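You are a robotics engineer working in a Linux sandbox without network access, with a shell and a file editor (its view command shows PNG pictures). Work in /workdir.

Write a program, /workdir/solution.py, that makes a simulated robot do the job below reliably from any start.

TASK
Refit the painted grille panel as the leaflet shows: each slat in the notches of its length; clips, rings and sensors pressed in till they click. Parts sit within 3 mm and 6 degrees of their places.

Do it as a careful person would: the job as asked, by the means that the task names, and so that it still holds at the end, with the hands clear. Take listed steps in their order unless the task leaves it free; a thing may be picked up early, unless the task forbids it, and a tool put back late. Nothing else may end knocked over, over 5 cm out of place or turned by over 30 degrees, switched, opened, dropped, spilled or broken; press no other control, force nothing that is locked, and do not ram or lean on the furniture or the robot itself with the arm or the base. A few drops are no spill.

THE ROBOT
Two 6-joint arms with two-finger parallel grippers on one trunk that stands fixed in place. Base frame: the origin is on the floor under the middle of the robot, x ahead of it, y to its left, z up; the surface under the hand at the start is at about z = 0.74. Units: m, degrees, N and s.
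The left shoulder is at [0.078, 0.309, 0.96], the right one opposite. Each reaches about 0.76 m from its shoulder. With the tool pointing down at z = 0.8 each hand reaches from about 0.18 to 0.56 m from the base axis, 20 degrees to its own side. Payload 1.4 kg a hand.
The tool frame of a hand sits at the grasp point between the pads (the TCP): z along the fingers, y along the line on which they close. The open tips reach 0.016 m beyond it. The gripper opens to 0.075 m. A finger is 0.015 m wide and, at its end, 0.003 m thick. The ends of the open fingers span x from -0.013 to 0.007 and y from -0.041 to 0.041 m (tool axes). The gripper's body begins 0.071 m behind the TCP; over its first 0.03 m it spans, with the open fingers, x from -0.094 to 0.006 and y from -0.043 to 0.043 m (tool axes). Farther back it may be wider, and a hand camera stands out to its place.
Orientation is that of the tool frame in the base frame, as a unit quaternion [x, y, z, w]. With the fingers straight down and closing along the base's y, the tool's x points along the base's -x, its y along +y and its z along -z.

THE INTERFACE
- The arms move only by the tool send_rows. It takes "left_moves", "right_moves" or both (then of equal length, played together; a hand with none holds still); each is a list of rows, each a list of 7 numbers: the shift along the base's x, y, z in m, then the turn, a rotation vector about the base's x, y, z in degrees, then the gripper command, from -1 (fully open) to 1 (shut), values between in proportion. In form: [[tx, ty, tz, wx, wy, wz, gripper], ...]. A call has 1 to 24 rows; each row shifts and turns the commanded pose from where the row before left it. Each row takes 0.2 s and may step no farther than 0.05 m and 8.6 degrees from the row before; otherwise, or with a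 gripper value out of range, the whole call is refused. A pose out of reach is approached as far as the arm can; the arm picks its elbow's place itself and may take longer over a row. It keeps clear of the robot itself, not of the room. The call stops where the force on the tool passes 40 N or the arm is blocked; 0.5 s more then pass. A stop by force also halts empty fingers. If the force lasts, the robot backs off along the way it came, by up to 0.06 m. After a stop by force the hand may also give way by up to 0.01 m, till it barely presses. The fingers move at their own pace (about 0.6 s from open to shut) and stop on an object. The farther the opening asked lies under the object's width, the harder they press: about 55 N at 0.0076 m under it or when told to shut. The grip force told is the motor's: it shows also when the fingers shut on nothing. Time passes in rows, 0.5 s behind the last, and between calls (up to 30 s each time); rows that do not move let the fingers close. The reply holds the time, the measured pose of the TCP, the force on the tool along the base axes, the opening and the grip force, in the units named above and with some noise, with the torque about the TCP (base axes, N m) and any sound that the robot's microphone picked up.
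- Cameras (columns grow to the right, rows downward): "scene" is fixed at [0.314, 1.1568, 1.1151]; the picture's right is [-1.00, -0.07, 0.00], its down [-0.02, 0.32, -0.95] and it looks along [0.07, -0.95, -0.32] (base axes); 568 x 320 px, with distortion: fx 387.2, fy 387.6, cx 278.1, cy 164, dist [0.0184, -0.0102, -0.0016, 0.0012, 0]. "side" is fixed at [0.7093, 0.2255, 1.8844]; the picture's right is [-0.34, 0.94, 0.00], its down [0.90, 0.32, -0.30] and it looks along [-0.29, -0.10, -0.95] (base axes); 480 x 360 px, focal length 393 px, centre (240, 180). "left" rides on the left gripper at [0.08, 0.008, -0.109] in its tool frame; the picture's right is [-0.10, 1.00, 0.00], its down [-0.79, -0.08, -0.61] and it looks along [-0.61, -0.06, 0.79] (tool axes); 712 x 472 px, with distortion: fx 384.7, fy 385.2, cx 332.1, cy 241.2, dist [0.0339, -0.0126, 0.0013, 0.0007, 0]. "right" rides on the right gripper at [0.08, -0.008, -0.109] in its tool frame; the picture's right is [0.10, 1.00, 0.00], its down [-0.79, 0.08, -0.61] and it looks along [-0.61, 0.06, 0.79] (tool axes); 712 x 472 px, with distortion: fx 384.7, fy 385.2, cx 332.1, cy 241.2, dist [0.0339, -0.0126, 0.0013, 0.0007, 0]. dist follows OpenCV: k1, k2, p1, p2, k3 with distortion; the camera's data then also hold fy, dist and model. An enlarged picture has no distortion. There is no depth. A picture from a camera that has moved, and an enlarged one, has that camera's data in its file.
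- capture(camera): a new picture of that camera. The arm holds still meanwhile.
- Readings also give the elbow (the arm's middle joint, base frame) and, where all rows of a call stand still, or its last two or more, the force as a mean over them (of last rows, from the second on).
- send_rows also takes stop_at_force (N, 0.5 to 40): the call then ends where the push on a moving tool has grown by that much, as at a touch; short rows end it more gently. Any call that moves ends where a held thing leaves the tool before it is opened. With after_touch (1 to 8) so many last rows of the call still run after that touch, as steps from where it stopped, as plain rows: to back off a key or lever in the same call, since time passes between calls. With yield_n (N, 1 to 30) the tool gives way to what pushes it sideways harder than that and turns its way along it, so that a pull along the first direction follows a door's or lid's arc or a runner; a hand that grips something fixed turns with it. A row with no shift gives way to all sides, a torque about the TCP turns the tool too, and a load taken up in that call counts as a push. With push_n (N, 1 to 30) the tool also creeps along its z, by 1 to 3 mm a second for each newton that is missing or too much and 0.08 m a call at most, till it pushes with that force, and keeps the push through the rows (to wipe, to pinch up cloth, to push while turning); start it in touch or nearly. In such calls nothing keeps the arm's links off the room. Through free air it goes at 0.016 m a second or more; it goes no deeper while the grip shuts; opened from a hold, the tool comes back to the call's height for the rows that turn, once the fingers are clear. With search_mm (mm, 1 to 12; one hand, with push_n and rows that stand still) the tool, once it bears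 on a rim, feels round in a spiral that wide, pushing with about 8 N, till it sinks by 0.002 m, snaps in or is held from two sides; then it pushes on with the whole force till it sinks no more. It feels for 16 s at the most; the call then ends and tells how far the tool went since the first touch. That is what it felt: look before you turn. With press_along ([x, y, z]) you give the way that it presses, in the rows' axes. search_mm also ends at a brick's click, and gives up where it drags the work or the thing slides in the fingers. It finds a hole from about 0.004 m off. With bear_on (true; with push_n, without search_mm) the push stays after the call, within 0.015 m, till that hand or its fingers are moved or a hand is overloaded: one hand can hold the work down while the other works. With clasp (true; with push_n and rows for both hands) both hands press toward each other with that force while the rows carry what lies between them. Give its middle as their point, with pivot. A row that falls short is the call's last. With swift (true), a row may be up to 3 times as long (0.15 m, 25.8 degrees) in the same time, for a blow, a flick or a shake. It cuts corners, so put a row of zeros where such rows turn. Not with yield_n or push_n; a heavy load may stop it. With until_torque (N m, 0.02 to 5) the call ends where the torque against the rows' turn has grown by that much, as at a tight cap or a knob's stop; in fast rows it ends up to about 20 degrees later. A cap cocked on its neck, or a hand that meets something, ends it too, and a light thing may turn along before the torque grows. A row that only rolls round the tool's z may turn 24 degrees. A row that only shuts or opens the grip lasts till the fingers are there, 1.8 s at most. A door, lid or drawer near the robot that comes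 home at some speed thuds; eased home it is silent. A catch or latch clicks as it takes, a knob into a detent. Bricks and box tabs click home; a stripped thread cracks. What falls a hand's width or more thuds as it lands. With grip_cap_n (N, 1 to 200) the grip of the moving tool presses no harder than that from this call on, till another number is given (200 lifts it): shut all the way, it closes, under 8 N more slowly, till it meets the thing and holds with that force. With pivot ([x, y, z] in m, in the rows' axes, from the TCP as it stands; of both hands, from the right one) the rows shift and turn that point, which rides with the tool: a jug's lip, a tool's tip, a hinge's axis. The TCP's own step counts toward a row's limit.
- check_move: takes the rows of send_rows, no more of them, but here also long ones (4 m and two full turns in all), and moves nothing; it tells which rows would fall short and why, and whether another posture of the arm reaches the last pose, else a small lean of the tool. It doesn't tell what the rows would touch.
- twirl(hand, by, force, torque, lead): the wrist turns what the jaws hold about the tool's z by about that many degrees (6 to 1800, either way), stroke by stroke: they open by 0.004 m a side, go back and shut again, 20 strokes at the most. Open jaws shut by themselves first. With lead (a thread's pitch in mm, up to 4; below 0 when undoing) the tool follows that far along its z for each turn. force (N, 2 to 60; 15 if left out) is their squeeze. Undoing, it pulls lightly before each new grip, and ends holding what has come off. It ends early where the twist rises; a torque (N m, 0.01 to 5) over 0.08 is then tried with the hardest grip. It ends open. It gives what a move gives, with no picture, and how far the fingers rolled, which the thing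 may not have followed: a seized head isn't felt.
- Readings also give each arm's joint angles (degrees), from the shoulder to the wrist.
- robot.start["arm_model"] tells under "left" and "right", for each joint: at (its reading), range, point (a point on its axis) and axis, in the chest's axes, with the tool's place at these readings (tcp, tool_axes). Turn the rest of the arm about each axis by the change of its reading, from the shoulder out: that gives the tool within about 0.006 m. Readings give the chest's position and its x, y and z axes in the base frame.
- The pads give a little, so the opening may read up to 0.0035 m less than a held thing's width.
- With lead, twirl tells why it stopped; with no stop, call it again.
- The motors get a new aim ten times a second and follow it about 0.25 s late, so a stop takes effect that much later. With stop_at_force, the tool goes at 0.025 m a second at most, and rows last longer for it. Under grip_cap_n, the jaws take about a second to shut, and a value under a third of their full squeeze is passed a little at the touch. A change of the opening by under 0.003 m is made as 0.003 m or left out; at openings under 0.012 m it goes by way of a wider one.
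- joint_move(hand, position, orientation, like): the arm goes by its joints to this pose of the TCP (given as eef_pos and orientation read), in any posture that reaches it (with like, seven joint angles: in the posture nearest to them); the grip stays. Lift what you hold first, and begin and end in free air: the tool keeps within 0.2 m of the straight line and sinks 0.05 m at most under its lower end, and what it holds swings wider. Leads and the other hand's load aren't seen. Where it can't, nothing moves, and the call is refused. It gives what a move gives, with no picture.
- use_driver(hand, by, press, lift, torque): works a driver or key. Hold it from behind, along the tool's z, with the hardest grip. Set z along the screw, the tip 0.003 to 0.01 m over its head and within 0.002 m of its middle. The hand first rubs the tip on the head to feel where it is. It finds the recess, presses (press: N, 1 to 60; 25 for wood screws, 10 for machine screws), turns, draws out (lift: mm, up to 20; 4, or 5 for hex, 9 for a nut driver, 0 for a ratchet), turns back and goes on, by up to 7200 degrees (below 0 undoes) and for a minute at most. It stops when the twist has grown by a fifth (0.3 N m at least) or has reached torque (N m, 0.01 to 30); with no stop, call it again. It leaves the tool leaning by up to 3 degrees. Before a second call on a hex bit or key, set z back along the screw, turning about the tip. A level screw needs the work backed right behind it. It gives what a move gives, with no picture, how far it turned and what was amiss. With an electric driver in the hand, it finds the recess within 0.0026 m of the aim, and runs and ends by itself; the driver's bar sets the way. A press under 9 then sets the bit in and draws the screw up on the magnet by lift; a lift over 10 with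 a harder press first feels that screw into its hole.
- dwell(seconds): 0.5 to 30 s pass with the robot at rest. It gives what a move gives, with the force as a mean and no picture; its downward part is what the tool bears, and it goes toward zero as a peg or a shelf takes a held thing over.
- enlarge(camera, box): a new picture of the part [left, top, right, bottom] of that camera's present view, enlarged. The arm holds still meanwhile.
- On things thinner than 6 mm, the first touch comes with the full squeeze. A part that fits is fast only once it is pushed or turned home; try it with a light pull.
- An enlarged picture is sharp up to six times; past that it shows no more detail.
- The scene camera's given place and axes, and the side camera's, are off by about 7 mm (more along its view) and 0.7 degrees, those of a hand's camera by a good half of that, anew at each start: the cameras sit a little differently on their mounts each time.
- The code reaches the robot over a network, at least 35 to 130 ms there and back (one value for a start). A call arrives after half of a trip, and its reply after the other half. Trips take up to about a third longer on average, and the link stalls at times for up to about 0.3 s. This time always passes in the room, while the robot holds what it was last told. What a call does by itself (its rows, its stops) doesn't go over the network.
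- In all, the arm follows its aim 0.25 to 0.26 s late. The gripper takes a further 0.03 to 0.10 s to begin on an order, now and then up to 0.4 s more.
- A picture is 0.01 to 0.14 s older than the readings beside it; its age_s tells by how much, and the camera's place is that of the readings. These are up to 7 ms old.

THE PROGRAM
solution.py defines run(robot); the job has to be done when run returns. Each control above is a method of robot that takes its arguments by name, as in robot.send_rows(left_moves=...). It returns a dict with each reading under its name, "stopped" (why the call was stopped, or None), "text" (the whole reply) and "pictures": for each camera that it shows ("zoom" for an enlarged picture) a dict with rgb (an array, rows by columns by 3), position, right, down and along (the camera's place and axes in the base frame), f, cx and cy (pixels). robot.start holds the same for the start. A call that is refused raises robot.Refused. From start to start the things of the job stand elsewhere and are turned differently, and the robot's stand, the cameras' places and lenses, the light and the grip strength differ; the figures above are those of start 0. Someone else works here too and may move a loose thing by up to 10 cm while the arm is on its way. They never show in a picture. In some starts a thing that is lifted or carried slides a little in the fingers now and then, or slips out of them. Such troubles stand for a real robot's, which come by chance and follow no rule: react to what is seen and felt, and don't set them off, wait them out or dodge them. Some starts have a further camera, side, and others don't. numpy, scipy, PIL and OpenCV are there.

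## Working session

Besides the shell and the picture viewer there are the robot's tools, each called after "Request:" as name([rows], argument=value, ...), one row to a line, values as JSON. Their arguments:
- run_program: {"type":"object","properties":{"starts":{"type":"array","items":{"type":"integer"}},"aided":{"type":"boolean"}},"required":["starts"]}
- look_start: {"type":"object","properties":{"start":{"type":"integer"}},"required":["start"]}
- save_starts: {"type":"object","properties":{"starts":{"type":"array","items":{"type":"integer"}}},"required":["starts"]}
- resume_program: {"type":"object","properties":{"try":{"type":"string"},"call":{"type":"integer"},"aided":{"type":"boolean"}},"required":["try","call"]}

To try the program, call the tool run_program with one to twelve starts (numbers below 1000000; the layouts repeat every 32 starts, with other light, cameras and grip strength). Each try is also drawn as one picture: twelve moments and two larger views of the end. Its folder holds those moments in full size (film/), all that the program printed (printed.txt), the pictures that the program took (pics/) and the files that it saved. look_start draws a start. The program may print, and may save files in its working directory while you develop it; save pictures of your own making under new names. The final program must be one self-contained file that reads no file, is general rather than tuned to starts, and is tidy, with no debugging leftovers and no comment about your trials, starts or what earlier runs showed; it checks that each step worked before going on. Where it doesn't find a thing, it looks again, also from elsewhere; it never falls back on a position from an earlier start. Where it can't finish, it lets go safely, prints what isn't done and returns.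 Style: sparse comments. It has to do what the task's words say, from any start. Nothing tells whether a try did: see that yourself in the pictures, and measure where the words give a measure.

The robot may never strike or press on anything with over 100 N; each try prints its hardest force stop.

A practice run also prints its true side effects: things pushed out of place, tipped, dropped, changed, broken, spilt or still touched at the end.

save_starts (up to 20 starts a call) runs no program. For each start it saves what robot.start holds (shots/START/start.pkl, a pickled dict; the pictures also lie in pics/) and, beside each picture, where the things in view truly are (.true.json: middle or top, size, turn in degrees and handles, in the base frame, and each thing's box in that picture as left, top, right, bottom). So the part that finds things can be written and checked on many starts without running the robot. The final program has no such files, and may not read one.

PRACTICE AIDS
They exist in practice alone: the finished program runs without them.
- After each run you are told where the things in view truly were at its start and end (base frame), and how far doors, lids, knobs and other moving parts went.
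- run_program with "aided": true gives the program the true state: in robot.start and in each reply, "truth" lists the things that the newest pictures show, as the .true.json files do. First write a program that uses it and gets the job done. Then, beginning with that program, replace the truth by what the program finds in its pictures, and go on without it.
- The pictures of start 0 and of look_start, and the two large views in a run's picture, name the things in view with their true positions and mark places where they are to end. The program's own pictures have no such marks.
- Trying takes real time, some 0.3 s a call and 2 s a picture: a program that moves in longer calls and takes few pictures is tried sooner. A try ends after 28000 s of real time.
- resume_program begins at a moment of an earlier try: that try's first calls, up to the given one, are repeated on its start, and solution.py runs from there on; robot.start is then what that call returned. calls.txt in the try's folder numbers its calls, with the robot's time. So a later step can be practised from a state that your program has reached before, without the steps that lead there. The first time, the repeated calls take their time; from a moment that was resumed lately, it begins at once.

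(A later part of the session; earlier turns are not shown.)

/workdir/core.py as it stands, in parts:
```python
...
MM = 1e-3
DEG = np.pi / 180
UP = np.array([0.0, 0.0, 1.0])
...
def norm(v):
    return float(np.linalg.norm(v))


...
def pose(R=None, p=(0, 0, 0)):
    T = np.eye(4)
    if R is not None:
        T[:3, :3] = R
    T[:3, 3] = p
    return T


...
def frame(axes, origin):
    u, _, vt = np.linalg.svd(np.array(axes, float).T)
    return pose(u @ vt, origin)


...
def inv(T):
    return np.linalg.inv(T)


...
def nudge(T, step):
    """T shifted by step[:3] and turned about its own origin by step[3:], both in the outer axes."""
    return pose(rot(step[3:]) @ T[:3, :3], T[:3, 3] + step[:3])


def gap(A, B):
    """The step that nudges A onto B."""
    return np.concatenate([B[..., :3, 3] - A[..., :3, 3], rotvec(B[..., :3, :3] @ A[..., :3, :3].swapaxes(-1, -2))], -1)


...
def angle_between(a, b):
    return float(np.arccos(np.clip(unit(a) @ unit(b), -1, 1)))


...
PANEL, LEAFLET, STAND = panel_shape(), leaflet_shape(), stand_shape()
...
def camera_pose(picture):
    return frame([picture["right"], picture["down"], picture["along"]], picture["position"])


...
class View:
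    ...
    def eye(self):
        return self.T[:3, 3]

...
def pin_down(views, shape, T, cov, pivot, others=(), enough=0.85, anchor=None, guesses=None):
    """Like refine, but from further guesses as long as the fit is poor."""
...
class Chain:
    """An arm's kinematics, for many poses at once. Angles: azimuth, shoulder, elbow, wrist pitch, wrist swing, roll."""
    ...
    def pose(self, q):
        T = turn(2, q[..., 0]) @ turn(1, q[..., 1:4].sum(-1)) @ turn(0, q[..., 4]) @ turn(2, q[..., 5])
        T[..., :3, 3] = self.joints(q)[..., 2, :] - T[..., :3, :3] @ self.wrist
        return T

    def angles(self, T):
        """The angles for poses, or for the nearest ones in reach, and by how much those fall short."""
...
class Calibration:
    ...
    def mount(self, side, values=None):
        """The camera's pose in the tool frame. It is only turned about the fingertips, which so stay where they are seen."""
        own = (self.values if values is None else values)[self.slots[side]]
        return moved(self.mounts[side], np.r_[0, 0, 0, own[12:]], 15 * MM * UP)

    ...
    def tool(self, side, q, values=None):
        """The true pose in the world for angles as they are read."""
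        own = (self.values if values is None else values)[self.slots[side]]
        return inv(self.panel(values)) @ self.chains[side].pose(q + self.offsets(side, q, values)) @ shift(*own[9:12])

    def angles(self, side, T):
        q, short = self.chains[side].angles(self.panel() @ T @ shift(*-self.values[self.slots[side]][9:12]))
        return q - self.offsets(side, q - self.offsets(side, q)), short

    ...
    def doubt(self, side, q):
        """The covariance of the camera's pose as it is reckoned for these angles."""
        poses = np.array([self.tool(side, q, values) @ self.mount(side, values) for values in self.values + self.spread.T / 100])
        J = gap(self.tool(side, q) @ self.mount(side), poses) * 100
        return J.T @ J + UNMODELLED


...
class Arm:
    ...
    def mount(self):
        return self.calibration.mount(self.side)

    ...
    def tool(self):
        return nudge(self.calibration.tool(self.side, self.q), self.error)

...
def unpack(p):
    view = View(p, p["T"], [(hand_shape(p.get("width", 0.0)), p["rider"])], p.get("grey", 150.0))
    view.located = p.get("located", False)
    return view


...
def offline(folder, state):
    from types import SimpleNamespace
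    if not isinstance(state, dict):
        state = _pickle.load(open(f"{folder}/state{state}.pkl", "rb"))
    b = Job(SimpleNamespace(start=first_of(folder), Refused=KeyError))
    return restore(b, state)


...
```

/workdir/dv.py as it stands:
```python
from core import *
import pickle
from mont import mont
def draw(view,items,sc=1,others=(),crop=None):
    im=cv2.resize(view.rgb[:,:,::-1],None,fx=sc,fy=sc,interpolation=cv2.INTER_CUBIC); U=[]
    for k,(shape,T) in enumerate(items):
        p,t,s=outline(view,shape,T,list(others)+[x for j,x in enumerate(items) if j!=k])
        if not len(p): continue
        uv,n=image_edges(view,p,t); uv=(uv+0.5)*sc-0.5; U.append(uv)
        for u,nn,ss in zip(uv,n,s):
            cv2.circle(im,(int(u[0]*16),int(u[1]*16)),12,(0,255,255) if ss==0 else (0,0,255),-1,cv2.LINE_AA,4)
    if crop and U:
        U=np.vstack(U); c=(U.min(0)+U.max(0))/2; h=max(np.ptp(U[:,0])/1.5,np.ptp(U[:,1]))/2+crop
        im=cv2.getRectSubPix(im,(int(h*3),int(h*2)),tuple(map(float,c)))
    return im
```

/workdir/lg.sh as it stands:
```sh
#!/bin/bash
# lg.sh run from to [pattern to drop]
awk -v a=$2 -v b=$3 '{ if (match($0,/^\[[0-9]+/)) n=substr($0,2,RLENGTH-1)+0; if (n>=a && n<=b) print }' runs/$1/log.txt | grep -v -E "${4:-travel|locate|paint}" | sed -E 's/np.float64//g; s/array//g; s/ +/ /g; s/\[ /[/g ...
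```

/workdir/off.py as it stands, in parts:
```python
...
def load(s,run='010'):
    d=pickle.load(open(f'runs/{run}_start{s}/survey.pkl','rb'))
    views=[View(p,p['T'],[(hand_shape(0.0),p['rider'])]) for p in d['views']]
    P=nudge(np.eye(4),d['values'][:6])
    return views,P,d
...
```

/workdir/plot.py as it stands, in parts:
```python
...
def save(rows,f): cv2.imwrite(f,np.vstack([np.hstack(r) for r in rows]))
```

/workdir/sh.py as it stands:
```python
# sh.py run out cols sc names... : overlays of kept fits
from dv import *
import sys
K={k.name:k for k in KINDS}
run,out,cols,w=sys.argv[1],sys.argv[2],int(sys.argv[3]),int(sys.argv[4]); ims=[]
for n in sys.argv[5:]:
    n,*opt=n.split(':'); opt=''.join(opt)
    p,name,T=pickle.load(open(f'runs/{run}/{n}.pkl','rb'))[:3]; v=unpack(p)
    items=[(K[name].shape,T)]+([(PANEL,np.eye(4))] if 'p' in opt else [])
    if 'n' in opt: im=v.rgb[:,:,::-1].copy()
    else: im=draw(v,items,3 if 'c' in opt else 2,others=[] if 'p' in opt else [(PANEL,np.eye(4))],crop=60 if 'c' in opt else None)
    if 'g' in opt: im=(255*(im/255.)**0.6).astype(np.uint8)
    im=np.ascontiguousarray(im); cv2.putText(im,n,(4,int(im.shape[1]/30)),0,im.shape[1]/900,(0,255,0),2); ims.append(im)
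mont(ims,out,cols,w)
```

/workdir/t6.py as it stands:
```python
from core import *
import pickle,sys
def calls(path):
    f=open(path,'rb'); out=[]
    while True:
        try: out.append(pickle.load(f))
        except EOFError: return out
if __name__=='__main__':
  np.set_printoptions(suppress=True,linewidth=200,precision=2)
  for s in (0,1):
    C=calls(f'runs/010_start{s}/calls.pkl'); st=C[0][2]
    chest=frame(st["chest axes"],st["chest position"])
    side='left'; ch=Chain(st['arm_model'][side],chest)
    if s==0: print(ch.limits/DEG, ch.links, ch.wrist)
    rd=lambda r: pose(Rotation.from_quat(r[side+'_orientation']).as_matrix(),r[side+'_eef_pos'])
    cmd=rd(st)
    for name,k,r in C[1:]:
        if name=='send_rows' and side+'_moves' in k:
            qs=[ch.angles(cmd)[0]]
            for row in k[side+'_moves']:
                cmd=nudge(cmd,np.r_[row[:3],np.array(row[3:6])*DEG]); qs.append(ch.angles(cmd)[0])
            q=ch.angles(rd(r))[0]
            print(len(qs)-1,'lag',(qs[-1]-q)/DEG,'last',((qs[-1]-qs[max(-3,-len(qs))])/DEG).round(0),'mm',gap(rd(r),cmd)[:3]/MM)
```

```bash
cd /workdir; cat > t17.py <<'E'
from t6 import *
import glob
np.set_printoptions(suppress=True,linewidth=220,precision=2)
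rows=[]
for run in sorted(glob.glob('runs/01[34]_start*')):
    C=calls(f'{run}/calls.pkl'); st=C[0][2]
    chest=frame(st["chest axes"],st["chest position"])
    for side in ('left','right'):
        ch=Chain(st['arm_model'][side],chest)
        rd=lambda r: pose(Rotation.from_quat(r[side+'_orientation']).as_matrix(),r[side+'_eef_pos'])
        cmd=rd(st); hist=[]
        for n,(name,k,r) in enumerate(C[1:],1):
            if name!='send_rows' or side+'_moves' not in k: continue
            for row in k[side+'_moves']:
                cmd=nudge(cmd,np.r_[row[:3],np.array(row[3:6])*DEG])
            if r['stopped'] or 'push_n' in k or 'out of reach' in r['text']:
                cmd=rd(r); hist=[]; continue
            q=ch.angles(rd(r))[0]; qc=ch.angles(cmd)[0]
            J=gap(ch.pose(q),ch.pose(q+1e-4*np.eye(6)))/1e-4
            W=np.r_[r[side+'_contact_force'],r[side+'_torque']]
            g=gap(rd(r),cmd)
            if len(k[side+'_moves'])>=8 and hist and norm(gap(hist[-1][3],cmd)[:3])<0.02:
                base=hist[-1]
                if (g-base[4])[2]<-3.5*MM: rows.append(np.r_[(qc-q)-base[0],J@W-base[1],g-base[4],W-base[5],q,angle_between(rd(r)[:3,2],-UP)])
            if len(k[side+'_moves'])<8: hist.append((qc-q,J@W,q,cmd,g,W))
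R=np.array(rows); print(R.shape); np.save('tmp/contact.npy',R)
for j in range(6):
    x,y=R[:,j],R[:,6+j]
    print(j,'lag deg',np.percentile(x,[5,50,95])/DEG,'tau',np.percentile(y,[5,50,95]),'k',round(-(x@y)/(x@x),1),round(-(y@y)/(x@y),1),'corr',round(np.corrcoef(x,y)[0,1],2))
for r in R[np.argsort(R[:,-1])][::max(len(R)//45,1)]:
    print(round(r[-1]/DEG),'lag',r[:6]/DEG,'mm',r[12:15]/MM,'F',r[18:21])
E
python3 t17.py
```

```text
(169, 31)
0 lag deg [-0.17 -0.    0.23] tau [-1.21  0.04  1.16] k 120.8 932.8 corr -0.36
1 lag deg [-0.09  0.43  1.04] tau [-7.3  -3.04 -0.57] k 356.6 470.4 corr -0.59
2 lag deg [-0.42  0.28  1.2 ] tau [-4.42 -1.3   0.9 ] k 105.1 482.4 corr -0.15
3 lag deg [-1.81 -0.35  1.38] tau [-1.22 -0.11  1.37] k 9.7 226.1 corr -0.22
4 lag deg [-0.99 -0.09  0.97] tau [-0.31  0.04  0.64] k 16.5 36.4 corr -0.66
5 lag deg [-0.51  0.03  0.42] tau [-0.21  0.    0.2 ] k 2.4 317.7 corr -0.09
1 lag [ 0.03  0.02  1.44 -1.83  0.02  0.49] mm [-0.21  0.38 -6.6 ] F [ 2.1  0.  11.6]
1 lag [-0.01  0.63  0.34 -1.02  0.35  0.22] mm [ 1.19 -0.31 -6.8 ] F [-4.3 -3.6  9.3]
2 lag [ 0.09  0.28  0.52 -0.42  0.34  0.1 ] mm [-1.13  1.01 -4.8 ] F [ 3.5 -3.8  4.5]
2 lag [-0.05  0.45  0.06 -0.1  -0.07  0.12] mm [-1.11  0.32 -3.85] F [0.6 0.2 4.7]
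2 lag [ 0.07  0.18  0.5  -0.64  0.11 -0.03] mm [ 0.07  0.41 -3.7 ] F [-0.4  1.2  5.2]
3 lag [ 0.02  0.54 -0.02 -0.57  0.14  0.27] mm [ 0.67 -1.28 -4.4 ] F [-1.8  0.8  6.7]
3 lag [-0.15  1.08 -0.12 -1.66 -0.25  0.32] mm [ 4.33  0.25 -6.83] F [ 3.6  0.6 14.8]
3 lag [-0.15  0.14  0.6  -0.76  0.34 -0.02] mm [-1.44 -1.71 -3.62] F [-1.1  0.2  5.3]
3 lag [ 0.15  0.25  1.54 -2.22  0.98  0.54] mm [ 1.07 -0.96 -9.73] F [ 2.7 -0.6 16.9]
3 lag [ 0.11  0.79  0.55 -1.46  1.16  0.15] mm [ 1.98 -1.56 -9.83] F [-1.  -1.  16.8]
4 lag [-0.29  0.36  1.19 -2.37 -0.86  0.11] mm [ 1.17  0.51 -7.19] F [ 3.3 -0.2 16.3]
4 lag [-0.    1.07  0.61 -2.12 -0.57 -0.09] mm [ 2.21  1.12 -9.24] F [ 1.3  0.1 22.6]
5 lag [-0.11 -0.1   1.11 -1.09 -0.09 -0.11] mm [-0.83 -0.24 -4.1 ] F [ 1.9 -1.6  6.1]
5 lag [-0.09  0.78 -0.33 -0.28 -0.16  0.03] mm [ 0.27 -0.74 -5.3 ] F [0.  0.8 7.4]
5 lag [-0.02  0.44  0.2  -0.65 -0.   -0.02] mm [ 0.37 -0.64 -4.7 ] F [-1.   1.9  7.6]
5 lag [ 0.11  0.93 -0.6  -0.17 -0.   -0.01] mm [ 1.47 -0.24 -5.3 ] F [-4.6  6.   6.2]
5 lag [ 0.1   0.43  0.26 -0.3  -0.06  0.04] mm [-0.44  1.7  -4.5 ] F [ 3.1 -1.8  9.2]
6 lag [ 0.09  0.55  0.11 -0.66  0.01  0.09] mm [ 1.27 -0.14 -5.2 ] F [-6.9  9.   5.7]
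6 lag [-0.19  0.37  0.45 -0.84 -0.16  0.06] mm [-0.43 -1.14 -5.2 ] F [-2.5  2.8  6.4]
6 lag [-0.05 -0.08  1.24 -1.4  -0.06 -0.06] mm [ 0.07 -0.54 -4.8 ] F [-6.4  6.4  5.4]
6 lag [ 0.09  0.66  0.43 -1.29 -0.16 -0.15] mm [ 1.19  0.63 -5.64] F [-3.8  1.3 13.7]
7 lag [-0.02  0.24  0.55 -0.74 -0.15  0.1 ] mm [-0.04  0.47 -4.41] F [-2.1  4.5  6.7]
7 lag [ 0.07  0.94 -0.27 -0.06 -0.46  0.04] mm [ 0.18  1.92 -4.63] F [-3.1  1.  11.8]
8 lag [ 0.05  0.54  0.87 -1.77  0.31  0.42] mm [-0.09 -0.42 -6.75] F [ 0.4 -1.  17.5]
12 lag [-0.15 -0.04  0.96 -0.98 -0.68 -0.24] mm [-0.29  0.42 -3.8 ] F [0.3 1.6 4.8]
23 lag [ 0.34 -0.17  0.16  1.9  -1.57 -0.28] mm [-9.56 -1.04 -3.81] F [ 4.8 -2.  -0.9]
25 lag [ 0.02  0.12  0.7  -0.32 -0.07  0.12] mm [-1.29  1.64 -4.61] F [ 7.5 -4.5  4.7]
27 lag [-0.13  0.51 -0.07 -0.09 -0.37 -0.07] mm [-0.59  0.15 -4.51] F [-6.8  5.7  5. ]
28 lag [ 0.01 -0.22  1.62 -1.09  0.04 -0.45] mm [-0.89 -0.6  -5.17] F [1.  1.2 2.6]
30 lag [-0.12  0.28  0.46 -0.41 -0.3  -0.28] mm [-2.01  0.86 -3.58] F [-0.9 -0.1 11.4]
32 lag [ 0.19  0.45  0.89 -1.73  0.85 -0.49] mm [-1.29 -1.38 -4.27] F [-4.6 -1.7 16.5]
33 lag [-0.15  0.07  0.47  2.65  0.34 -0.13] mm [-14.03  -1.48  -6.29] F [1.4 0.4 1.7]
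34 lag [ 0.13  0.63 -0.05  0.6  -1.83 -0.37] mm [ -4.67   0.8  -10.35] F [-2.6 -3.8  7.5]
35 lag [ 0.02  0.52  0.96 -0.91  0.17 -0.45] mm [-3.97  0.42 -7.27] F [-5.2  0.3 15.1]
36 lag [-0.13  0.74 -0.58  1.34 -2.63  0.22] mm [ -4.68   0.01 -10.66] F [-2.4 -5.7  5.5]
36 lag [0.2  0.59 0.35 0.78 0.59 0.08] mm [-6.47  1.72 -7.87] F [-4.3  1.  10.9]
42 lag [ 0.24  0.5   0.07 -0.06  1.04 -0.92] mm [-1.58 -1.31 -4.15] F [-11.8   1.    9.7]
48 lag [ 0.16  0.51  0.18  0.92  0.98 -0.32] mm [-5.68 -0.03 -7.05] F [-5.7  0.7 13.1]
53 lag [-0.11  0.23  0.32 -0.52 -0.99  0.09] mm [-1.01  1.35 -3.63] F [-4.6 -0.7  5.7]
54 lag [ 0.07  0.65 -0.22 -0.24  0.1   0.35] mm [ 0.11  0.89 -3.59] F [-5.9 -2.6  7.4]
55 lag [-0.23  0.43  0.2  -0.38 -0.68  0.16] mm [-0.49 -0.61 -4.39] F [-5.9 -2.2  8.1]
55 lag [ 0.08  0.45  0.24 -0.19 -0.39 -0.09] mm [-2.39  0.19 -4.99] F [-3.9  1.5  6.8]
56 lag [-0.07  0.28  0.18 -0.13 -0.9   0.23] mm [-1.54  0.24 -4.99] F [-2.2 -4.8  4.7]
56 lag [-0.01  0.33  0.28 -0.58 -0.73  0.02] mm [-1.32  1.06 -4.57] F [-4.6 -2.5  6.3]
57 lag [-0.07  0.28  0.39 -0.03 -0.65 -0.05] mm [-1.92 -1.54 -5.47] F [-1.6 -1.3  4.8]
57 lag [-0.04  0.16  0.39 -0.35 -0.6   0.02] mm [-1.32 -0.23 -3.88] F [-1.5  0.2  4.5]
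57 lag [-0.03  0.32 -0.08  0.71 -0.66  0.4 ] mm [-2.12 -0.83 -4.59] F [-2.1 -1.6  3.8]
57 lag [-0.13  0.09  0.38  0.04 -0.98  0.1 ] mm [-1.82 -0.83 -4.38] F [-1.9  0.7  5.8]
57 lag [ 0.24  0.43  0.13  0.18  0.47 -0.08] mm [-1.91  1.1  -5.23] F [-6.2  2.   8.2]
58 lag [-0.18  0.5  -0.04  0.69  0.33 -0.54] mm [-3.17 -1.55 -5.51] F [-1.2  0.6  2.4]
58 lag [-0.09 -0.    0.73 -0.25 -0.45 -0.32] mm [-1.22 -2.03 -4.6 ] F [-3.3 -5.5  5.1]
59 lag [ 0.47  0.27  0.07  1.98  1.72 -0.69] mm [-5.85  0.78 -8.87] F [-1.4  0.7  1.9]
59 lag [ 0.15  0.49 -0.27  0.75  0.19  0.04] mm [-2.22 -1.18 -5.59] F [-5.5 -5.1  2.9]
59 lag [ 0.04 -0.1   1.2  -0.9  -0.48 -0.01] mm [-2.22 -0.28 -5.09] F [-2.6 -2.5  5.3]
60 lag [ 0.06  0.39 -0.26  1.08 -0.11  0.48] mm [-2.42 -1.38 -5.59] F [-0.3  2.2  4.9]
61 lag [-0.07  0.49 -0.21  0.08 -0.2  -0.03] mm [-0.08 -0.69 -4.43] F [ 0.8 -0.6  2.4]
61 lag [-0.03  0.42 -0.34  0.46  0.14 -0.13] mm [ 0.22 -1.19 -3.94] F [-0.2  0.6  3.4]
```

```bash
cd /workdir; for r in 0 1 4 5; do echo == $r; grep -E "HEIGHT (push|fog|park)|  dip|put |pushed|TROUBLE" runs/014_start$r/log.txt | awk '/dip/{next} /put /{p=$5 $6 $7; next} /HEIGHT/{k=$4; if ($5=="light"&&$6=="ring") k="ring"; if (p!=lp||k!=lk) printf("\n%s %s %s:",$1,k,p); lp=p; lk=k; printf(" %s",$NF); next} /pushed/{printf(" P:%s",($0~/True/)?"click":"none")} /TROUBLE/{printf(" !")}' ; echo; done
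```

```text
== 0
 !
[247 push (56,-1,1): 1.3 P:click
[279 push (59,-1,71): 11.6 12.2 11.6
[298 push (59,-1,72): 11.4 0.7 P:click !
[357 push (55,-1,1): 12.2 12.0 12.1
[378 push (55,-1,2): 11.6 11.4 11.9 11.8 11.8 12.2 12.2 12.2 11.9 !
[458 push (57,0,20): 11.9 11.8 11.5
[479 push (56,0,20): 11.3 0.7 P:click
[531 push (53,0,1): 1.5 P:click
[557 fog (-1,0,-80): 2.0
[579 fog (17,0,30): 1.6
[600 ring (18,0,30): 1.4 P:none P:click
[634 ring (0,0,30): 1.2 P:click
[663 parking (23,0,0): 2.1 P:click
[691 parking (0,0,10): 3.0 P:click
== 1
 !
[258 push (60,0,10): 11.9 12.2 1.9 P:click ! ! ! !
[342 push (-53,0,-148): 3.3 P:click
[386 push (54,0,0): 12.1 11.9 12.0
[409 push (55,-1,0): 10.7 0.2 P:click
[459 push (55,0,0): 12.2 1.4 P:click
[494 fog (32,0,20): 1.7
[521 fog (37,0,0): 2.0
[545 ring (15,0,30): 0.9 P:click
[576 ring (18,0,20): 1.6 P:click
[604 parking (-1,0,0): 1.2 P:click
[631 parking (23,0,-70): 14.8 15.7 15.8 15.4 15.8 14.9
[676 parking (26,0,-80): 2.2 P:click
== 4
 ! ! !
[290 push (54,0,0): 14.0 2.6 P:click !
[364 push (55,0,0): 1.9 P:click !
[433 push (54,1,-1): 13.5 11.9 12.2 12.9 12.2 12.1 10.1 11.7 1.8 P:click
[534 push (58,1,19): 12.3 13.0 13.4
[553 push (58,1,18): 13.1 12.0 12.8 12.6 12.5 11.9
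[597 push (59,1,18): 12.4 12.9 2.0 P:click
[640 fog (0,0,0): 1.1
[665 fog (35,0,0): 1.6
[691 ring (0,0,50): 2.3 P:click
[718 ring (-1,0,60): 1.8 P:click
[744 parking (0,0,0): 1.1 P:click
[770 parking (0,0,-150): 15.4 15.0 15.4
[792 parking (1,0,-150): 15.1 15.4 14.8 14.3 14.7 0.7 P:click
== 5
 ! ! ! ! ! ! ! ! ! ! ! ! ! ! ! ! ! ! ! ! ! ! ! ! ! !
[1086 push (56,2,-3): -0.2 P:click
[1128 push (56,0,0): 0.8 P:click !
[1160 push (-37,0,180): 2.5 P:click
[1208 push (57,0,0): 3.2 P:click
[1236 fog (-1,0,0): 2.1
[1260 fog (0,0,0): 0.6
[1281 ring (0,0,0): 1.2 P:click
[1309 ring (27,0,0): 1.0 P:click
[1338 parking (0,2,0): 2.9 P:click
[1368 parking (0,0,-10): 15.7 15.9 15.9 16.2 16.5 16.1
[1404 parking (-1,0,0): 16.0 16.1 15.7 15.7 16.1 15.6 !
[1468 parking (0,-1,-20): 15.9 16.4 15.8 15.8 15.7 16.2 15.8 16.3 15.7
[1524 parking (0,-1,30): 15.4 14.8 15.1 !
[1570 parking (0,0,50): 1.8 P:click
```

```bash
cd /workdir; W=130 ./lg.sh 014_start5 1345 1580 "travel|locate|paint|present|at part|stock|costs|take |sink|HEIGHT|found" | cut -d' ' -f1,3- | sed -E 's/tilt.*//; s/width.*//' | awk '/dip/{printf("%s ",$0); next} {print}' | head -75
```

```text
[1346 heard snap
[1346 pushed [0.5 0.2 -2.9 -0.1 0.1 -0.] True [1.0 -0.3 22.9]
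[1346 truth-est [21.6 -16.2 3.] z 0.767 
[1350 spot parking sensor 0.91 (0.91, 1.0, 81) moved [11.8 -3.5 -0.1] False
[1352 spot parking sensor 0.91 (0.91, 1.0, 82) moved [-1.6 0.5 0.6] False
[1358 gripped 20.5
[1360 hold 0.85 55 [-1.6 0.0 -1.5 0.1 -0.1 0.] 
[1360 truth-est [16.6 -19.6 3.7] z 0.775 
[1360 put 0.0 (0, 0, -10)
[1362 hold 0.87 55 [0.2 0.0 -0.3 -0.1 -0.1 -0.] 
[1362 truth-est [1.7 -10.0 3.2] z 0.793 
[1366 dip 0 [0.0 0.] [-0.5 0.4 17.7 -0.2 -0.1 0.] [1368 truth-est [3.9 -10.9 4.] z 0.783 
[1372 dip 1 [0.8 -0.4] [0.1 -0.3 17.7 0.1 0.2 0.] [1374 truth-est [3.6 -9.7 4.] z 0.783 
[1377 dip 2 [1.2 0.] [-0.1 -0.2 18.2 0.1 -0.0 0.] [1379 truth-est [2.2 -10.6 4.] z 0.783 
[1380 put 0.0 (0, 0, -10)
[1382 hold 0.77 55 [0.0 -0.0 -0.1 0.1 -0.2 0.] 
[1382 truth-est [2.4 -10.2 2.2] z 0.787 
[1384 dip 3 [1.2 -1.6] [0.1 0.4 18.4 0.3 0.2 -0.2] [1386 truth-est [2.5 -9.5 3.7] z 0.783 
[1388 dip 4 [0.4 2.] [0.1 -0.4 18.5 0.1 0.1 -0.1] [1390 truth-est [2.4 -11.0 3.2] z 0.783 
[1394 dip 5 [-2.4 -0.8] [-0.4 -0.0 18.0 0.0 -0.1 0.] [1396 truth-est [4.5 -10.4 4.] z 0.783 
[1397 put 0.0 (-1, 0, 0)
[1399 hold 0.71 55 [-0.0 -0.0 0.1 0.1 -0.0 0.] 
[1399 truth-est [3.6 -11.5 3.3] z 0.787 
[1402 dip 6 [2.4 0.8] [0.2 -0.5 18.1 -0.2 -0.0 0.1] [1404 truth-est [3.9 -10.8 4.4] z 0.783 
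[1407 dip 7 [0.0 -2.8] [0.2 0.3 18.3 0.1 0.2 -0.1] [1409 truth-est [4.1 -9.2 3.9] z 0.783 
[1413 dip 8 [-2.4 1.6] [0.3 0.1 18.6 0.2 -0.2 -0.3] [1415 truth-est [5.0 -10.1 4.1] z 0.783 
[1416 put 0.0 (-1, 0, 0)
[1418 hold 0.76 55 [-0.1 0.0 0.1 0.0 0.0 0.] 
[1418 truth-est [4.9 -10.5 3.7] z 0.79 
[1421 dip 9 [1.6 2.4] [0.2 -0.4 18.2 -0.1 -0.0 0.] [1423 truth-est [4.6 -11.5 4.4] z 0.783 
[1428 dip 10 [2.4 -2.] [-0.4 -0.6 17.9 0.1 0.2 -0.1] [1430 truth-est [3.9 -9.5 3.6] z 0.783 
[1433 dip 11 [-2.8 1.6] [-0.1 -0.1 18.5 -0.1 -0.2 0.3] [1435 truth-est [5.6 -11.1 4.8] z 0.784 
[1436 TROUBLE a parking sensor won't go in
[1441 TROUBLE a parking sensor was put back
[1441 truth-est [17.0 -19.5 3.] z 0.753 
[1444 SHORT None
[1447 SHORT None
[1452 spot parking sensor 0.88 (0.88, 1.0, 82) moved [-0.7 0.2 0.7] False
[1458 gripped 20.9
[1460 hold 0.86 55 [-2.0 0.1 -0.7 -1.1 -0.2 0.] 
[1460 truth-est [16.0 -19.1 3.4] z 0.773 
[1460 put 0.0 (0, -1, -20)
[1462 hold 0.87 56 [0.0 -0.0 -0.1 -0.3 -0.0 -0.] 
[1462 truth-est [3.2 -10.7 3.2] z 0.793 
[1466 dip 0 [0.0 0.] [-0.1 -0.3 17.8 -0.1 -0.1 -0.2] [1468 truth-est [3.5 -10.2 4.2] z 0.783 
[1471 dip 1 [0.8 0.4] [0.6 0.2 17.7 -0.1 -0.0 -0.] [1473 truth-est [2.9 -11.0 4.] z 0.783 
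[1476 dip 2 [1.2 -1.2] [0.1 0.6 17.7 0.3 -0.1 0.2] [1478 truth-est [2.3 -10.2 4.2] z 0.783 
[1479 put 0.0 (0, -1, -20)
[1481 hold 0.77 56 [-0.0 -0.0 0.0 0.1 -0.0 0.] 
[1481 truth-est [4.1 -9.6 2.7] z 0.786 
[1483 dip 3 [-0.4 -1.6] [0.2 0.5 17.6 0.2 0.0 0.2] [1485 truth-est [4.4 -9.0 4.] z 0.783 
[1489 dip 4 [-1.2 1.6] [0.1 0.1 17.8 -0.1 -0.3 -0.1] [1491 truth-est [2.6 -11.1 4.2] z 0.783 
[1494 dip 5 [0.8 -2.] [0.3 0.3 18.1 0.1 0.2 0.1] [1496 truth-est [2.4 -10.2 4.] z 0.783 
[1497 put 0.0 (0, -1, -20)
[1499 hold 0.73 56 [0.1 -0.0 -0.3 0.1 -0.1 0.] 
[1499 truth-est [3.0 -9.9 2.3] z 0.786 
[1502 dip 6 [-2.4 0.8] [-0.2 0.3 17.6 0.1 0.1 -0.2] [1504 truth-est [4.2 -10.7 4.3] z 0.783 
[1509 dip 7 [2.0 2.] [-1.0 0.3 18.1 0.0 0.0 0.2] [1511 truth-est [2.9 -11.5 3.5] z 0.783 
[1515 dip 8 [0.8 -2.8] [-0.0 0.1 17.5 0.2 -0.0 -0.1] [1517 truth-est [3.3 -9.9 3.7] z 0.783 
[1518 put 0.0 (0, -1, 30)
[1520 hold 0.66 56 [-0.1 0.0 0.3 -0.0 -0.1 -0.] 
[1520 truth-est [10.6 -15.9 4.9] z 0.79 
[1522 dip 9 [2.4 1.2] [0.4 -0.5 18.1 0.1 0.2 0.] [1524 truth-est [10.4 -14.2 4.8] z 0.783 
[1529 dip 10 [-2.4 -0.4] [-0.7 0.2 17.4 0.2 0.0 0.1] [1531 truth-est [10.8 -14.8 5.2] z 0.783 
[1536 dip 11 [2.8 1.6] [-0.8 0.8 16.9 -0.1 -0.1 0.] [1538 truth-est [10.6 -15.3 5.2] z 0.783 
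[1539 TROUBLE a parking sensor won't go in
[1544 TROUBLE a parking sensor was put back
[1544 truth-est [15.2 -19.3 3.8] z 0.753 
[1553 spot parking sensor 0.89 (0.89, 1.0, 82) moved [0.9 -3.1 0.6] False
[1558 gripped 20.5
[1560 hold 0.85 55 [-1.1 0.1 -0.6 -0.1 -0.0 0.] 
[1560 truth-est [16.2 -20.3 3.5] z 0.775 
[1560 put 0.0 (0, 0, 50)
[1562 hold 0.6 55 [0.0 -0.0 -0.0 -0.2 0.2 0.] 
[1562 truth-est [10.5 -16.0 4.5] z 0.793 
```

```bash
cd /workdir; python3 sh.py 014_start5 tmp/a.png 3 520 $(ls runs/014_start5 | grep -E "^hold1(3[5-9]|4|5)" | sed 's/.pkl/:cg/' | head -12)
```

```text
(no output)
```

View /workdir/tmp/a.png

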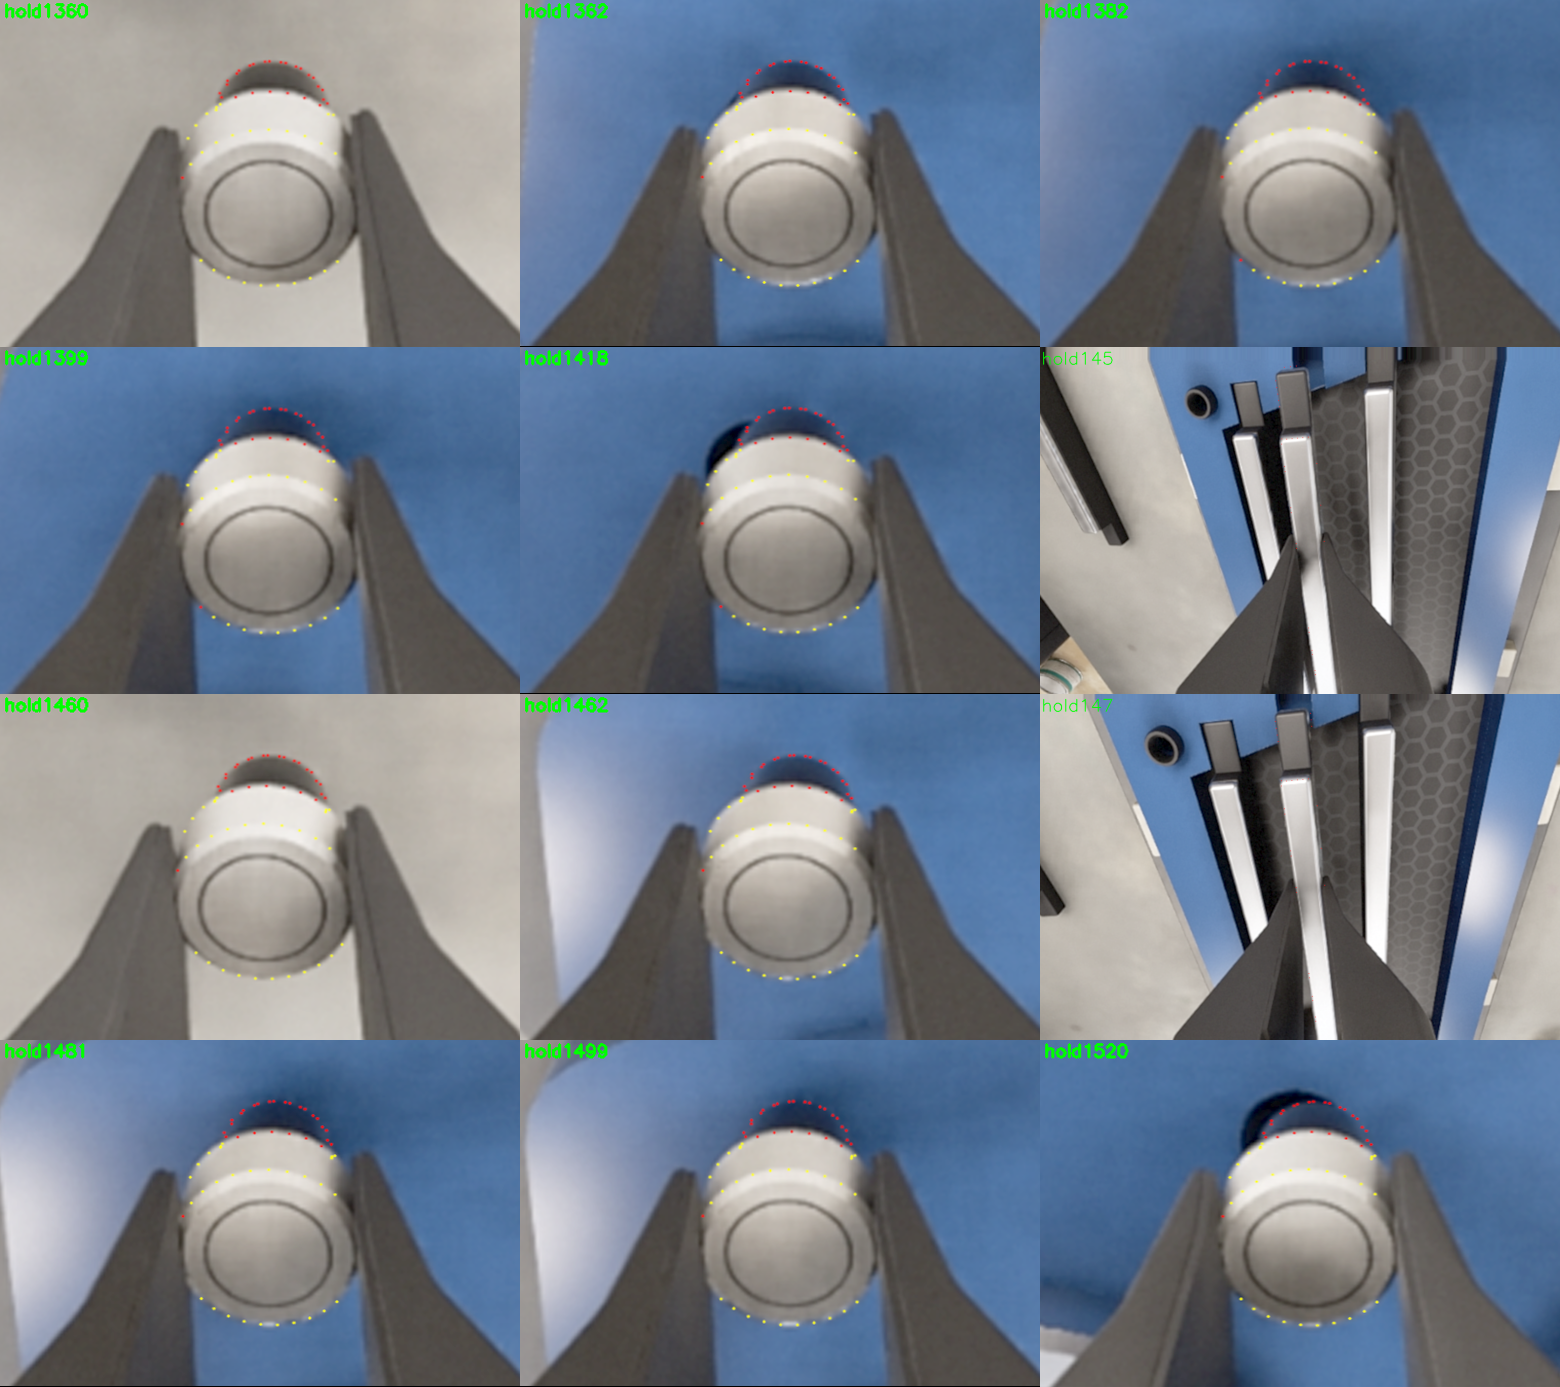

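```bash
cd /workdir; W=150 ./lg.sh 014_start5 1345 1580 "xxx" | grep -E "locate|paint|hold " | cut -d' ' -f1,3- | sed -E 's/\[[-0-9. ]*\] width//' | head -44;  python3 sh.py 014_start5 tmp/a.png 2 700 hold1362:p hold1418:p hold1520:p hold1562:p
```

```text
[1350 locate left doubt 2.4 score 0.0 0 off [0.0 0.0 0.0 0.0 0.0 0.]
[1352 locate left doubt 2.4 score 0.0 0 off [0.0 0.0 0.0 0.0 0.0 0.]
[1360 locate left doubt 2.4 score 0.0 0 off [0.0 0.0 0.0 0.0 0.0 0.]
[1360 hold 0.85 55  20.5 False
[1362 locate left doubt 2.4 score 0.37 52 off [-2.07 2.01 -1.09 0.2 0.17 0.09]
[1362 hold 0.87 55  20.5 False
[1382 locate left doubt 2.4 score 0.44 48 off [-1.24 1.65 -1.9 0.15 0.16 0.1]
[1382 hold 0.77 55  20.5 False
[1399 locate left doubt 2.4 score 0.57 54 off [1.78 0.78 -5.02 -0.17 0.59 -0.14]
[1399 hold 0.71 55  20.5 False
[1418 locate left doubt 2.4 score 0.53 60 off [2.84 1.18 -4.63 -0.2 0.44 0.06]
[1418 hold 0.76 55  20.5 False
[1443 locate left doubt 2.5 score 0.88 22 off [-0.22 -0.18 -0.21 -0.03 0.05 0.02]
[1446 locate left doubt 2.4 score 0.0 0 off [0.0 0.0 0.0 0.0 0.0 0.]
[1449 locate left doubt 2.4 score 0.89 158 off [-2.22 -0.71 -1.13 -0.02 0.2 -0.12]
[1452 locate left doubt 2.4 score 0.0 0 off [0.0 0.0 0.0 0.0 0.0 0.]
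[1460 locate left doubt 2.4 score 0.0 0 off [0.0 0.0 0.0 0.0 0.0 0.]
[1460 hold 0.86 55  20.9 False
[1462 locate left doubt 2.4 score 0.43 46 off [-1.65 1.96 -1.16 0.2 0.18 0.1]
[1462 hold 0.87 56  20.5 False
[1481 locate left doubt 2.4 score 0.57 52 off [1.28 1.11 -5.07 0.09 0.57 0.12]
[1481 hold 0.77 56  20.5 False
[1499 locate left doubt 2.4 score 0.47 37 off [-1.63 2.27 -1.81 0.24 0.24 0.1]
[1499 hold 0.73 56  20.5 False
[1520 locate left doubt 2.4 score 0.88 84 off [-2.0 1.75 0.7 0.24 0.15 -0.26]
[1520 hold 0.66 56  20.5 True
[1546 locate left doubt 2.5 score 0.9 22 off [-0.11 -0.54 -0.09 -0.12 0.03 -0.01]
[1548 locate left doubt 2.4 score 0.0 0 off [0.0 0.0 0.0 0.0 0.0 0.]
[1550 locate left doubt 2.4 score 0.89 156 off [-2.98 -0.07 -1.66 -0.04 0.19 0.02]
[1553 locate left doubt 2.4 score 0.0 0 off [0.0 0.0 0.0 0.0 0.0 0.]
[1560 locate left doubt 2.4 score 0.0 0 off [0.0 0.0 0.0 0.0 0.0 0.]
[1560 hold 0.85 55  20.5 False
[1562 locate left doubt 2.4 score 0.85 114 off [-1.36 1.29 0.92 0.17 -0.07 -0.2]
[1562 hold 0.6 55  20.5 True
[1574 locate left doubt 2.4 score 0.84 106 off [-1.33 0.92 0.58 0.14 0.0 -0.28]
```

View /workdir/tmp/a.png

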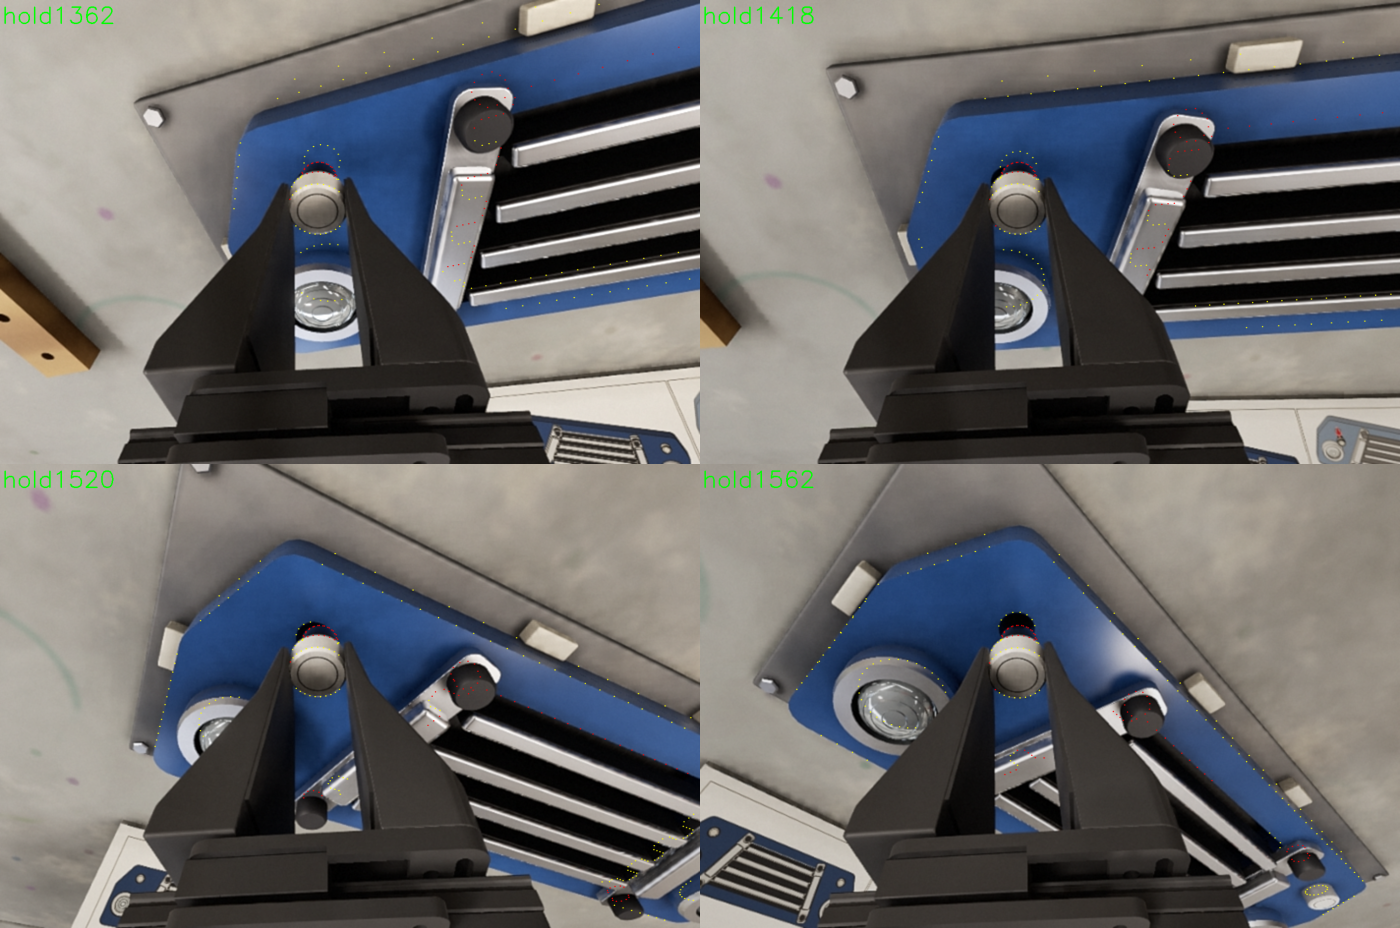

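```bash
cd /workdir; cat > t18.py <<'E'
from t6 import *
import glob,re,os
np.set_printoptions(suppress=True,linewidth=220,precision=2)
run=sys.argv[1]; lo,hi=int(sys.argv[2]),int(sys.argv[3])
folder=f'runs/{run}'
C=calls(folder+'/calls.pkl')
states=sorted(int(re.findall(r'\d+',os.path.basename(f))[0]) for f in glob.glob(folder+'/state*.pkl'))
names=sorted((int(re.findall(r'\d+',os.path.basename(f))[0]),f) for f in glob.glob(folder+'/hold*.pkl')+glob.glob(folder+'/spot*.pkl'))
for n,f in names:
    if not lo<=n<=hi: continue
    b=offline(folder,max(s for s in states if s<=n))
    p,name,T=pickle.load(open(f,'rb'))[:3]; v=unpack(p)
    side=C[n][1]['camera']; arm=b.arms[side=='right']
    q=arm.chain.angles(camera_pose(C[n][2]['pictures'][side])@inv(arm.nominal_mount))[0]
    cal=b.calibration; model=cal.tool(side,q)@cal.mount(side); v.T=model
    J=gap(model,cal.tool(side,q+1e-4*np.eye(6))@cal.mount(side))/1e-4
    cov=cal.doubt(side,q)+J.T@J*(1.0*DEG)**2
    others=[(x.shape,x.T) for x in b.parts if x.seat is not None]
    fit=pin_down([v],PANEL,np.eye(4),cov,v.eye,others,0.85)
    if fit.count<30: continue
    true=inv(fit.T)@model
    dq=cal.angles(side,true@inv(cal.mount(side)))[0]-q
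    print(n,os.path.basename(f)[:4],side,name[:6],p['located'],round(fit.score,2),fit.count,'q',(q/DEG).round(0),'pitch',round(q[1:4].sum()/DEG),'dq',dq/DEG,'tip',(gap(cal.tool(side,q),true@inv(cal.mount(side)))[:3]/MM).round(1))
E
python3 t18.py 014_start5 1200 1580
```

```text
1200 hold left push c False 0.99 39 q [-14.  19. 133. -34. -11. -12.] pitch 118 dq [-0.24 -0.51  0.44 -0.02  0.14 -0.04] tip [-2.  -1.6  1.2]
1227 hold left fog li True 0.75 65 q [-2. 39. 76. 60.  1. -5.] pitch 175 dq [-0.26 -0.04 -0.12  0.14  0.17  0.15] tip [ 0.1 -2.   0.7]
1255 hold right fog li True 0.78 76 q [26. 58. 43. 81. -3. 25.] pitch 181 dq [ 0.08 -0.58  0.89 -0.4  -0.25  0.5 ] tip [-1.8  1.   0.9]
1269 spot left fog li False 0.72 34 q [15. 41. 77. 57.  1. 12.] pitch 175 dq [ 0.92 -1.35  0.37  0.4   1.39  1.14] tip [-1.   2.6  7.1]
1277 hold left fog li False 0.89 31 q [-2. 39. 77. 58.  1. -5.] pitch 175 dq [-0.31 -0.04 -0.17  0.19  0.19  0.06] tip [ 0.2 -2.5  0.9]
1304 hold right fog li False 0.9 40 q [31. 35. 85. 38. 11. 28.] pitch 158 dq [ 0.3  -0.42  0.48  0.06  0.12  0.61] tip [-2.8  1.   0.8]
1332 hold left parkin True 0.85 67 q [ -6.  27.  96.  52.  -1. -10.] pitch 176 dq [-0.14 -0.23  0.09  0.08  0.18  0.02] tip [-0.5 -1.2  1. ]
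1362 hold left parkin False 0.59 76 q [-47.  64.  30.  81.   2. -40.] pitch 175 dq [-0.35 -0.9   2.41  0.03 -0.24 -0.75] tip [-7.8  4.5 -2. ]
1382 hold left parkin False 0.6 76 q [-47.  64.  31.  80.   2. -40.] pitch 175 dq [-0.4  -0.29  1.6   0.25 -0.43 -0.94] tip [-6.9  3.7 -3.7]
1399 hold left parkin False 0.64 79 q [-46.  63.  33.  80.   2. -49.] pitch 176 dq [-0.34 -0.59  1.97 -0.09 -0.23 -0.62] tip [-6.7  3.5 -2.8]
1418 hold left parkin False 0.79 66 q [-46.  62.  35.  78.   2. -49.] pitch 175 dq [-0.1  -0.94  2.29 -0.33 -0.1  -0.44] tip [-5.3  4.4 -1.5]
1462 hold left parkin False 0.65 70 q [-47.  63.  32.  80.   3. -31.] pitch 174 dq [-0.21 -0.94  2.21  0.13 -0.07 -0.71] tip [-7.   4.6 -0.8]
1481 hold left parkin False 0.63 67 q [-47.  63.  32.  79.   3. -30.] pitch 175 dq [-0.26 -0.64  2.04 -0.03 -0.45 -0.76] tip [-6.1  4.6 -2.7]
1499 hold left parkin False 0.58 68 q [-47.  64.  31.  80.   3. -31.] pitch 175 dq [-0.47 -0.37  1.77  0.18 -0.64 -0.97] tip [-7.2  4.  -3.7]
1520 hold left parkin True 0.82 96 q [-45.  53.  51.  69.   2. -78.] pitch 174 dq [-0.04 -0.38  0.57  0.14 -0.03  0.22] tip [-2.1  1.8  0.6]
1562 hold left parkin True 0.83 121 q [-45.  52.  54.  70.   1. -99.] pitch 175 dq [-0.04 -0.42  0.51 -0.02 -0.21  0.16] tip [-1.   1.4  1. ]
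```

```bash
cd /workdir; for a in "0 260 485" "4 400 600" "4 755 815" "1 370 412" "1 620 680"; do set -- $a; echo == $a; W=150 ./lg.sh 014_start$1 $2 $3 "xxx" | grep -E "locate|hold |HEIGHT|  dip|put " | cut -d' ' -f1,3- | awk '/locate/{l="L" $7 "/" $8; next} /put /{printf("\nput %s%s%s",$4,$5,$6); next} /hold /{printf("\n  %s %s H%s/%s %s",$1,l,$3,$4,$NF); next} /dip/{printf(" (%s,%s",$4,$5); next} /HEIGHT/{printf(" h%s)",$NF)}' | tr -d '[]'; echo; done
```

```text
== 0 260 485

  268 L0.0/0 H0.99/47 False
put (59,-1,71)
  271 L0.82/48 H0.7/46 True
  273 L0.92/46 H0.61/46 True h11.6) h12.2) h11.6)
put (59,-1,72)
  293 L0.86/47 H0.55/46 True h11.4) h0.7)
  330 L0.94/60 H0.91/38 True
put (1,0,90)
  332 L0.0/0 H0.94/38 False
  334 L0.0/0 H0.92/38 False
  349 L0.0/0 H0.93/51 False
put (55,-1,1)
  351 L0.94/126 H0.85/52 True h12.2) h12.0) h12.1)
put (55,-1,2)
  374 L0.98/120 H0.85/52 True h11.6) h11.4) h11.9)
put (55,-1,2)
  394 L0.98/118 H0.87/51 True h11.8) h11.8) h12.2)
put (55,-1,2)
  413 L0.98/119 H0.92/51 True h12.2) h12.2) h11.9)
put pushclipwas
  451 L0.0/0 H0.87/43 False
put (57,0,20)
  453 L0.94/130 H0.9/34 True h11.9) h11.8) h11.5)
put (56,0,20)
  475 L0.96/132 H0.94/41 True h11.3)
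== 4 400 600

  409 L0.0/0 H0.99/39 False
put (-1,0,90)
  412 L0.98/33 H0.99/39 False
  426 L0.0/0 H0.95/52 False
put (54,1,-1)
  428 L0.99/47 H0.84/52 True h13.5) h11.9) h12.2)
put (54,1,-1)
  447 L0.99/46 H0.99/43 True h12.9) h12.2) h12.1)
put (54,1,-1)
  470 L0.99/46 H0.92/43 True h10.1) h11.7) h1.8)
  511 L0.93/45 H0.74/31 True
put (17,-16,95)
  513 L0.97/76 H0.83/30 True
  526 L0.0/0 H0.97/52 False
put (58,1,19)
  529 L0.98/27 H1.0/44 False h12.3) h13.0) h13.4)
put (58,1,18)
  547 L0.91/18 H0.93/43 False h13.1) h12.0) h12.8)
put (58,1,18)
  568 L0.86/9 H0.94/38 False h12.6) h12.5) h11.9)
put (59,1,18)
  591 L0.0/0 H0.92/38 False h12.4)
== 4 755 815

  762 L0.98/16 H0.9/56 False
put (0,0,-150)
  765 L0.98/39 H0.67/57 False h15.4) h15.0) h15.4)
put (1,0,-150)
  786 L0.98/36 H0.7/58 False h15.1) h15.4) h14.8)
put (1,0,-150)
  809 L0.98/40 H0.58/57 True h14.3)
== 1 370 412

  378 L0.0/0 H0.9/53 False
put (54,0,0)
  380 L0.97/36 H0.89/53 False h12.1) h11.9) h12.0)
put (55,-1,0)
  403 L0.98/43 H0.77/46 True h10.7)
== 1 620 680

  622 L0.0/0 H0.85/72 False
put (23,0,-70)
  625 L0.94/33 H0.73/72 False h14.8) h15.7) h15.8)
put (23,0,-70)
  646 L0.94/31 H0.69/71 False h15.4) h15.8) h14.9)
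put (26,0,-80)
  667 L0.94/30 H0.81/72 False h2.2)
```

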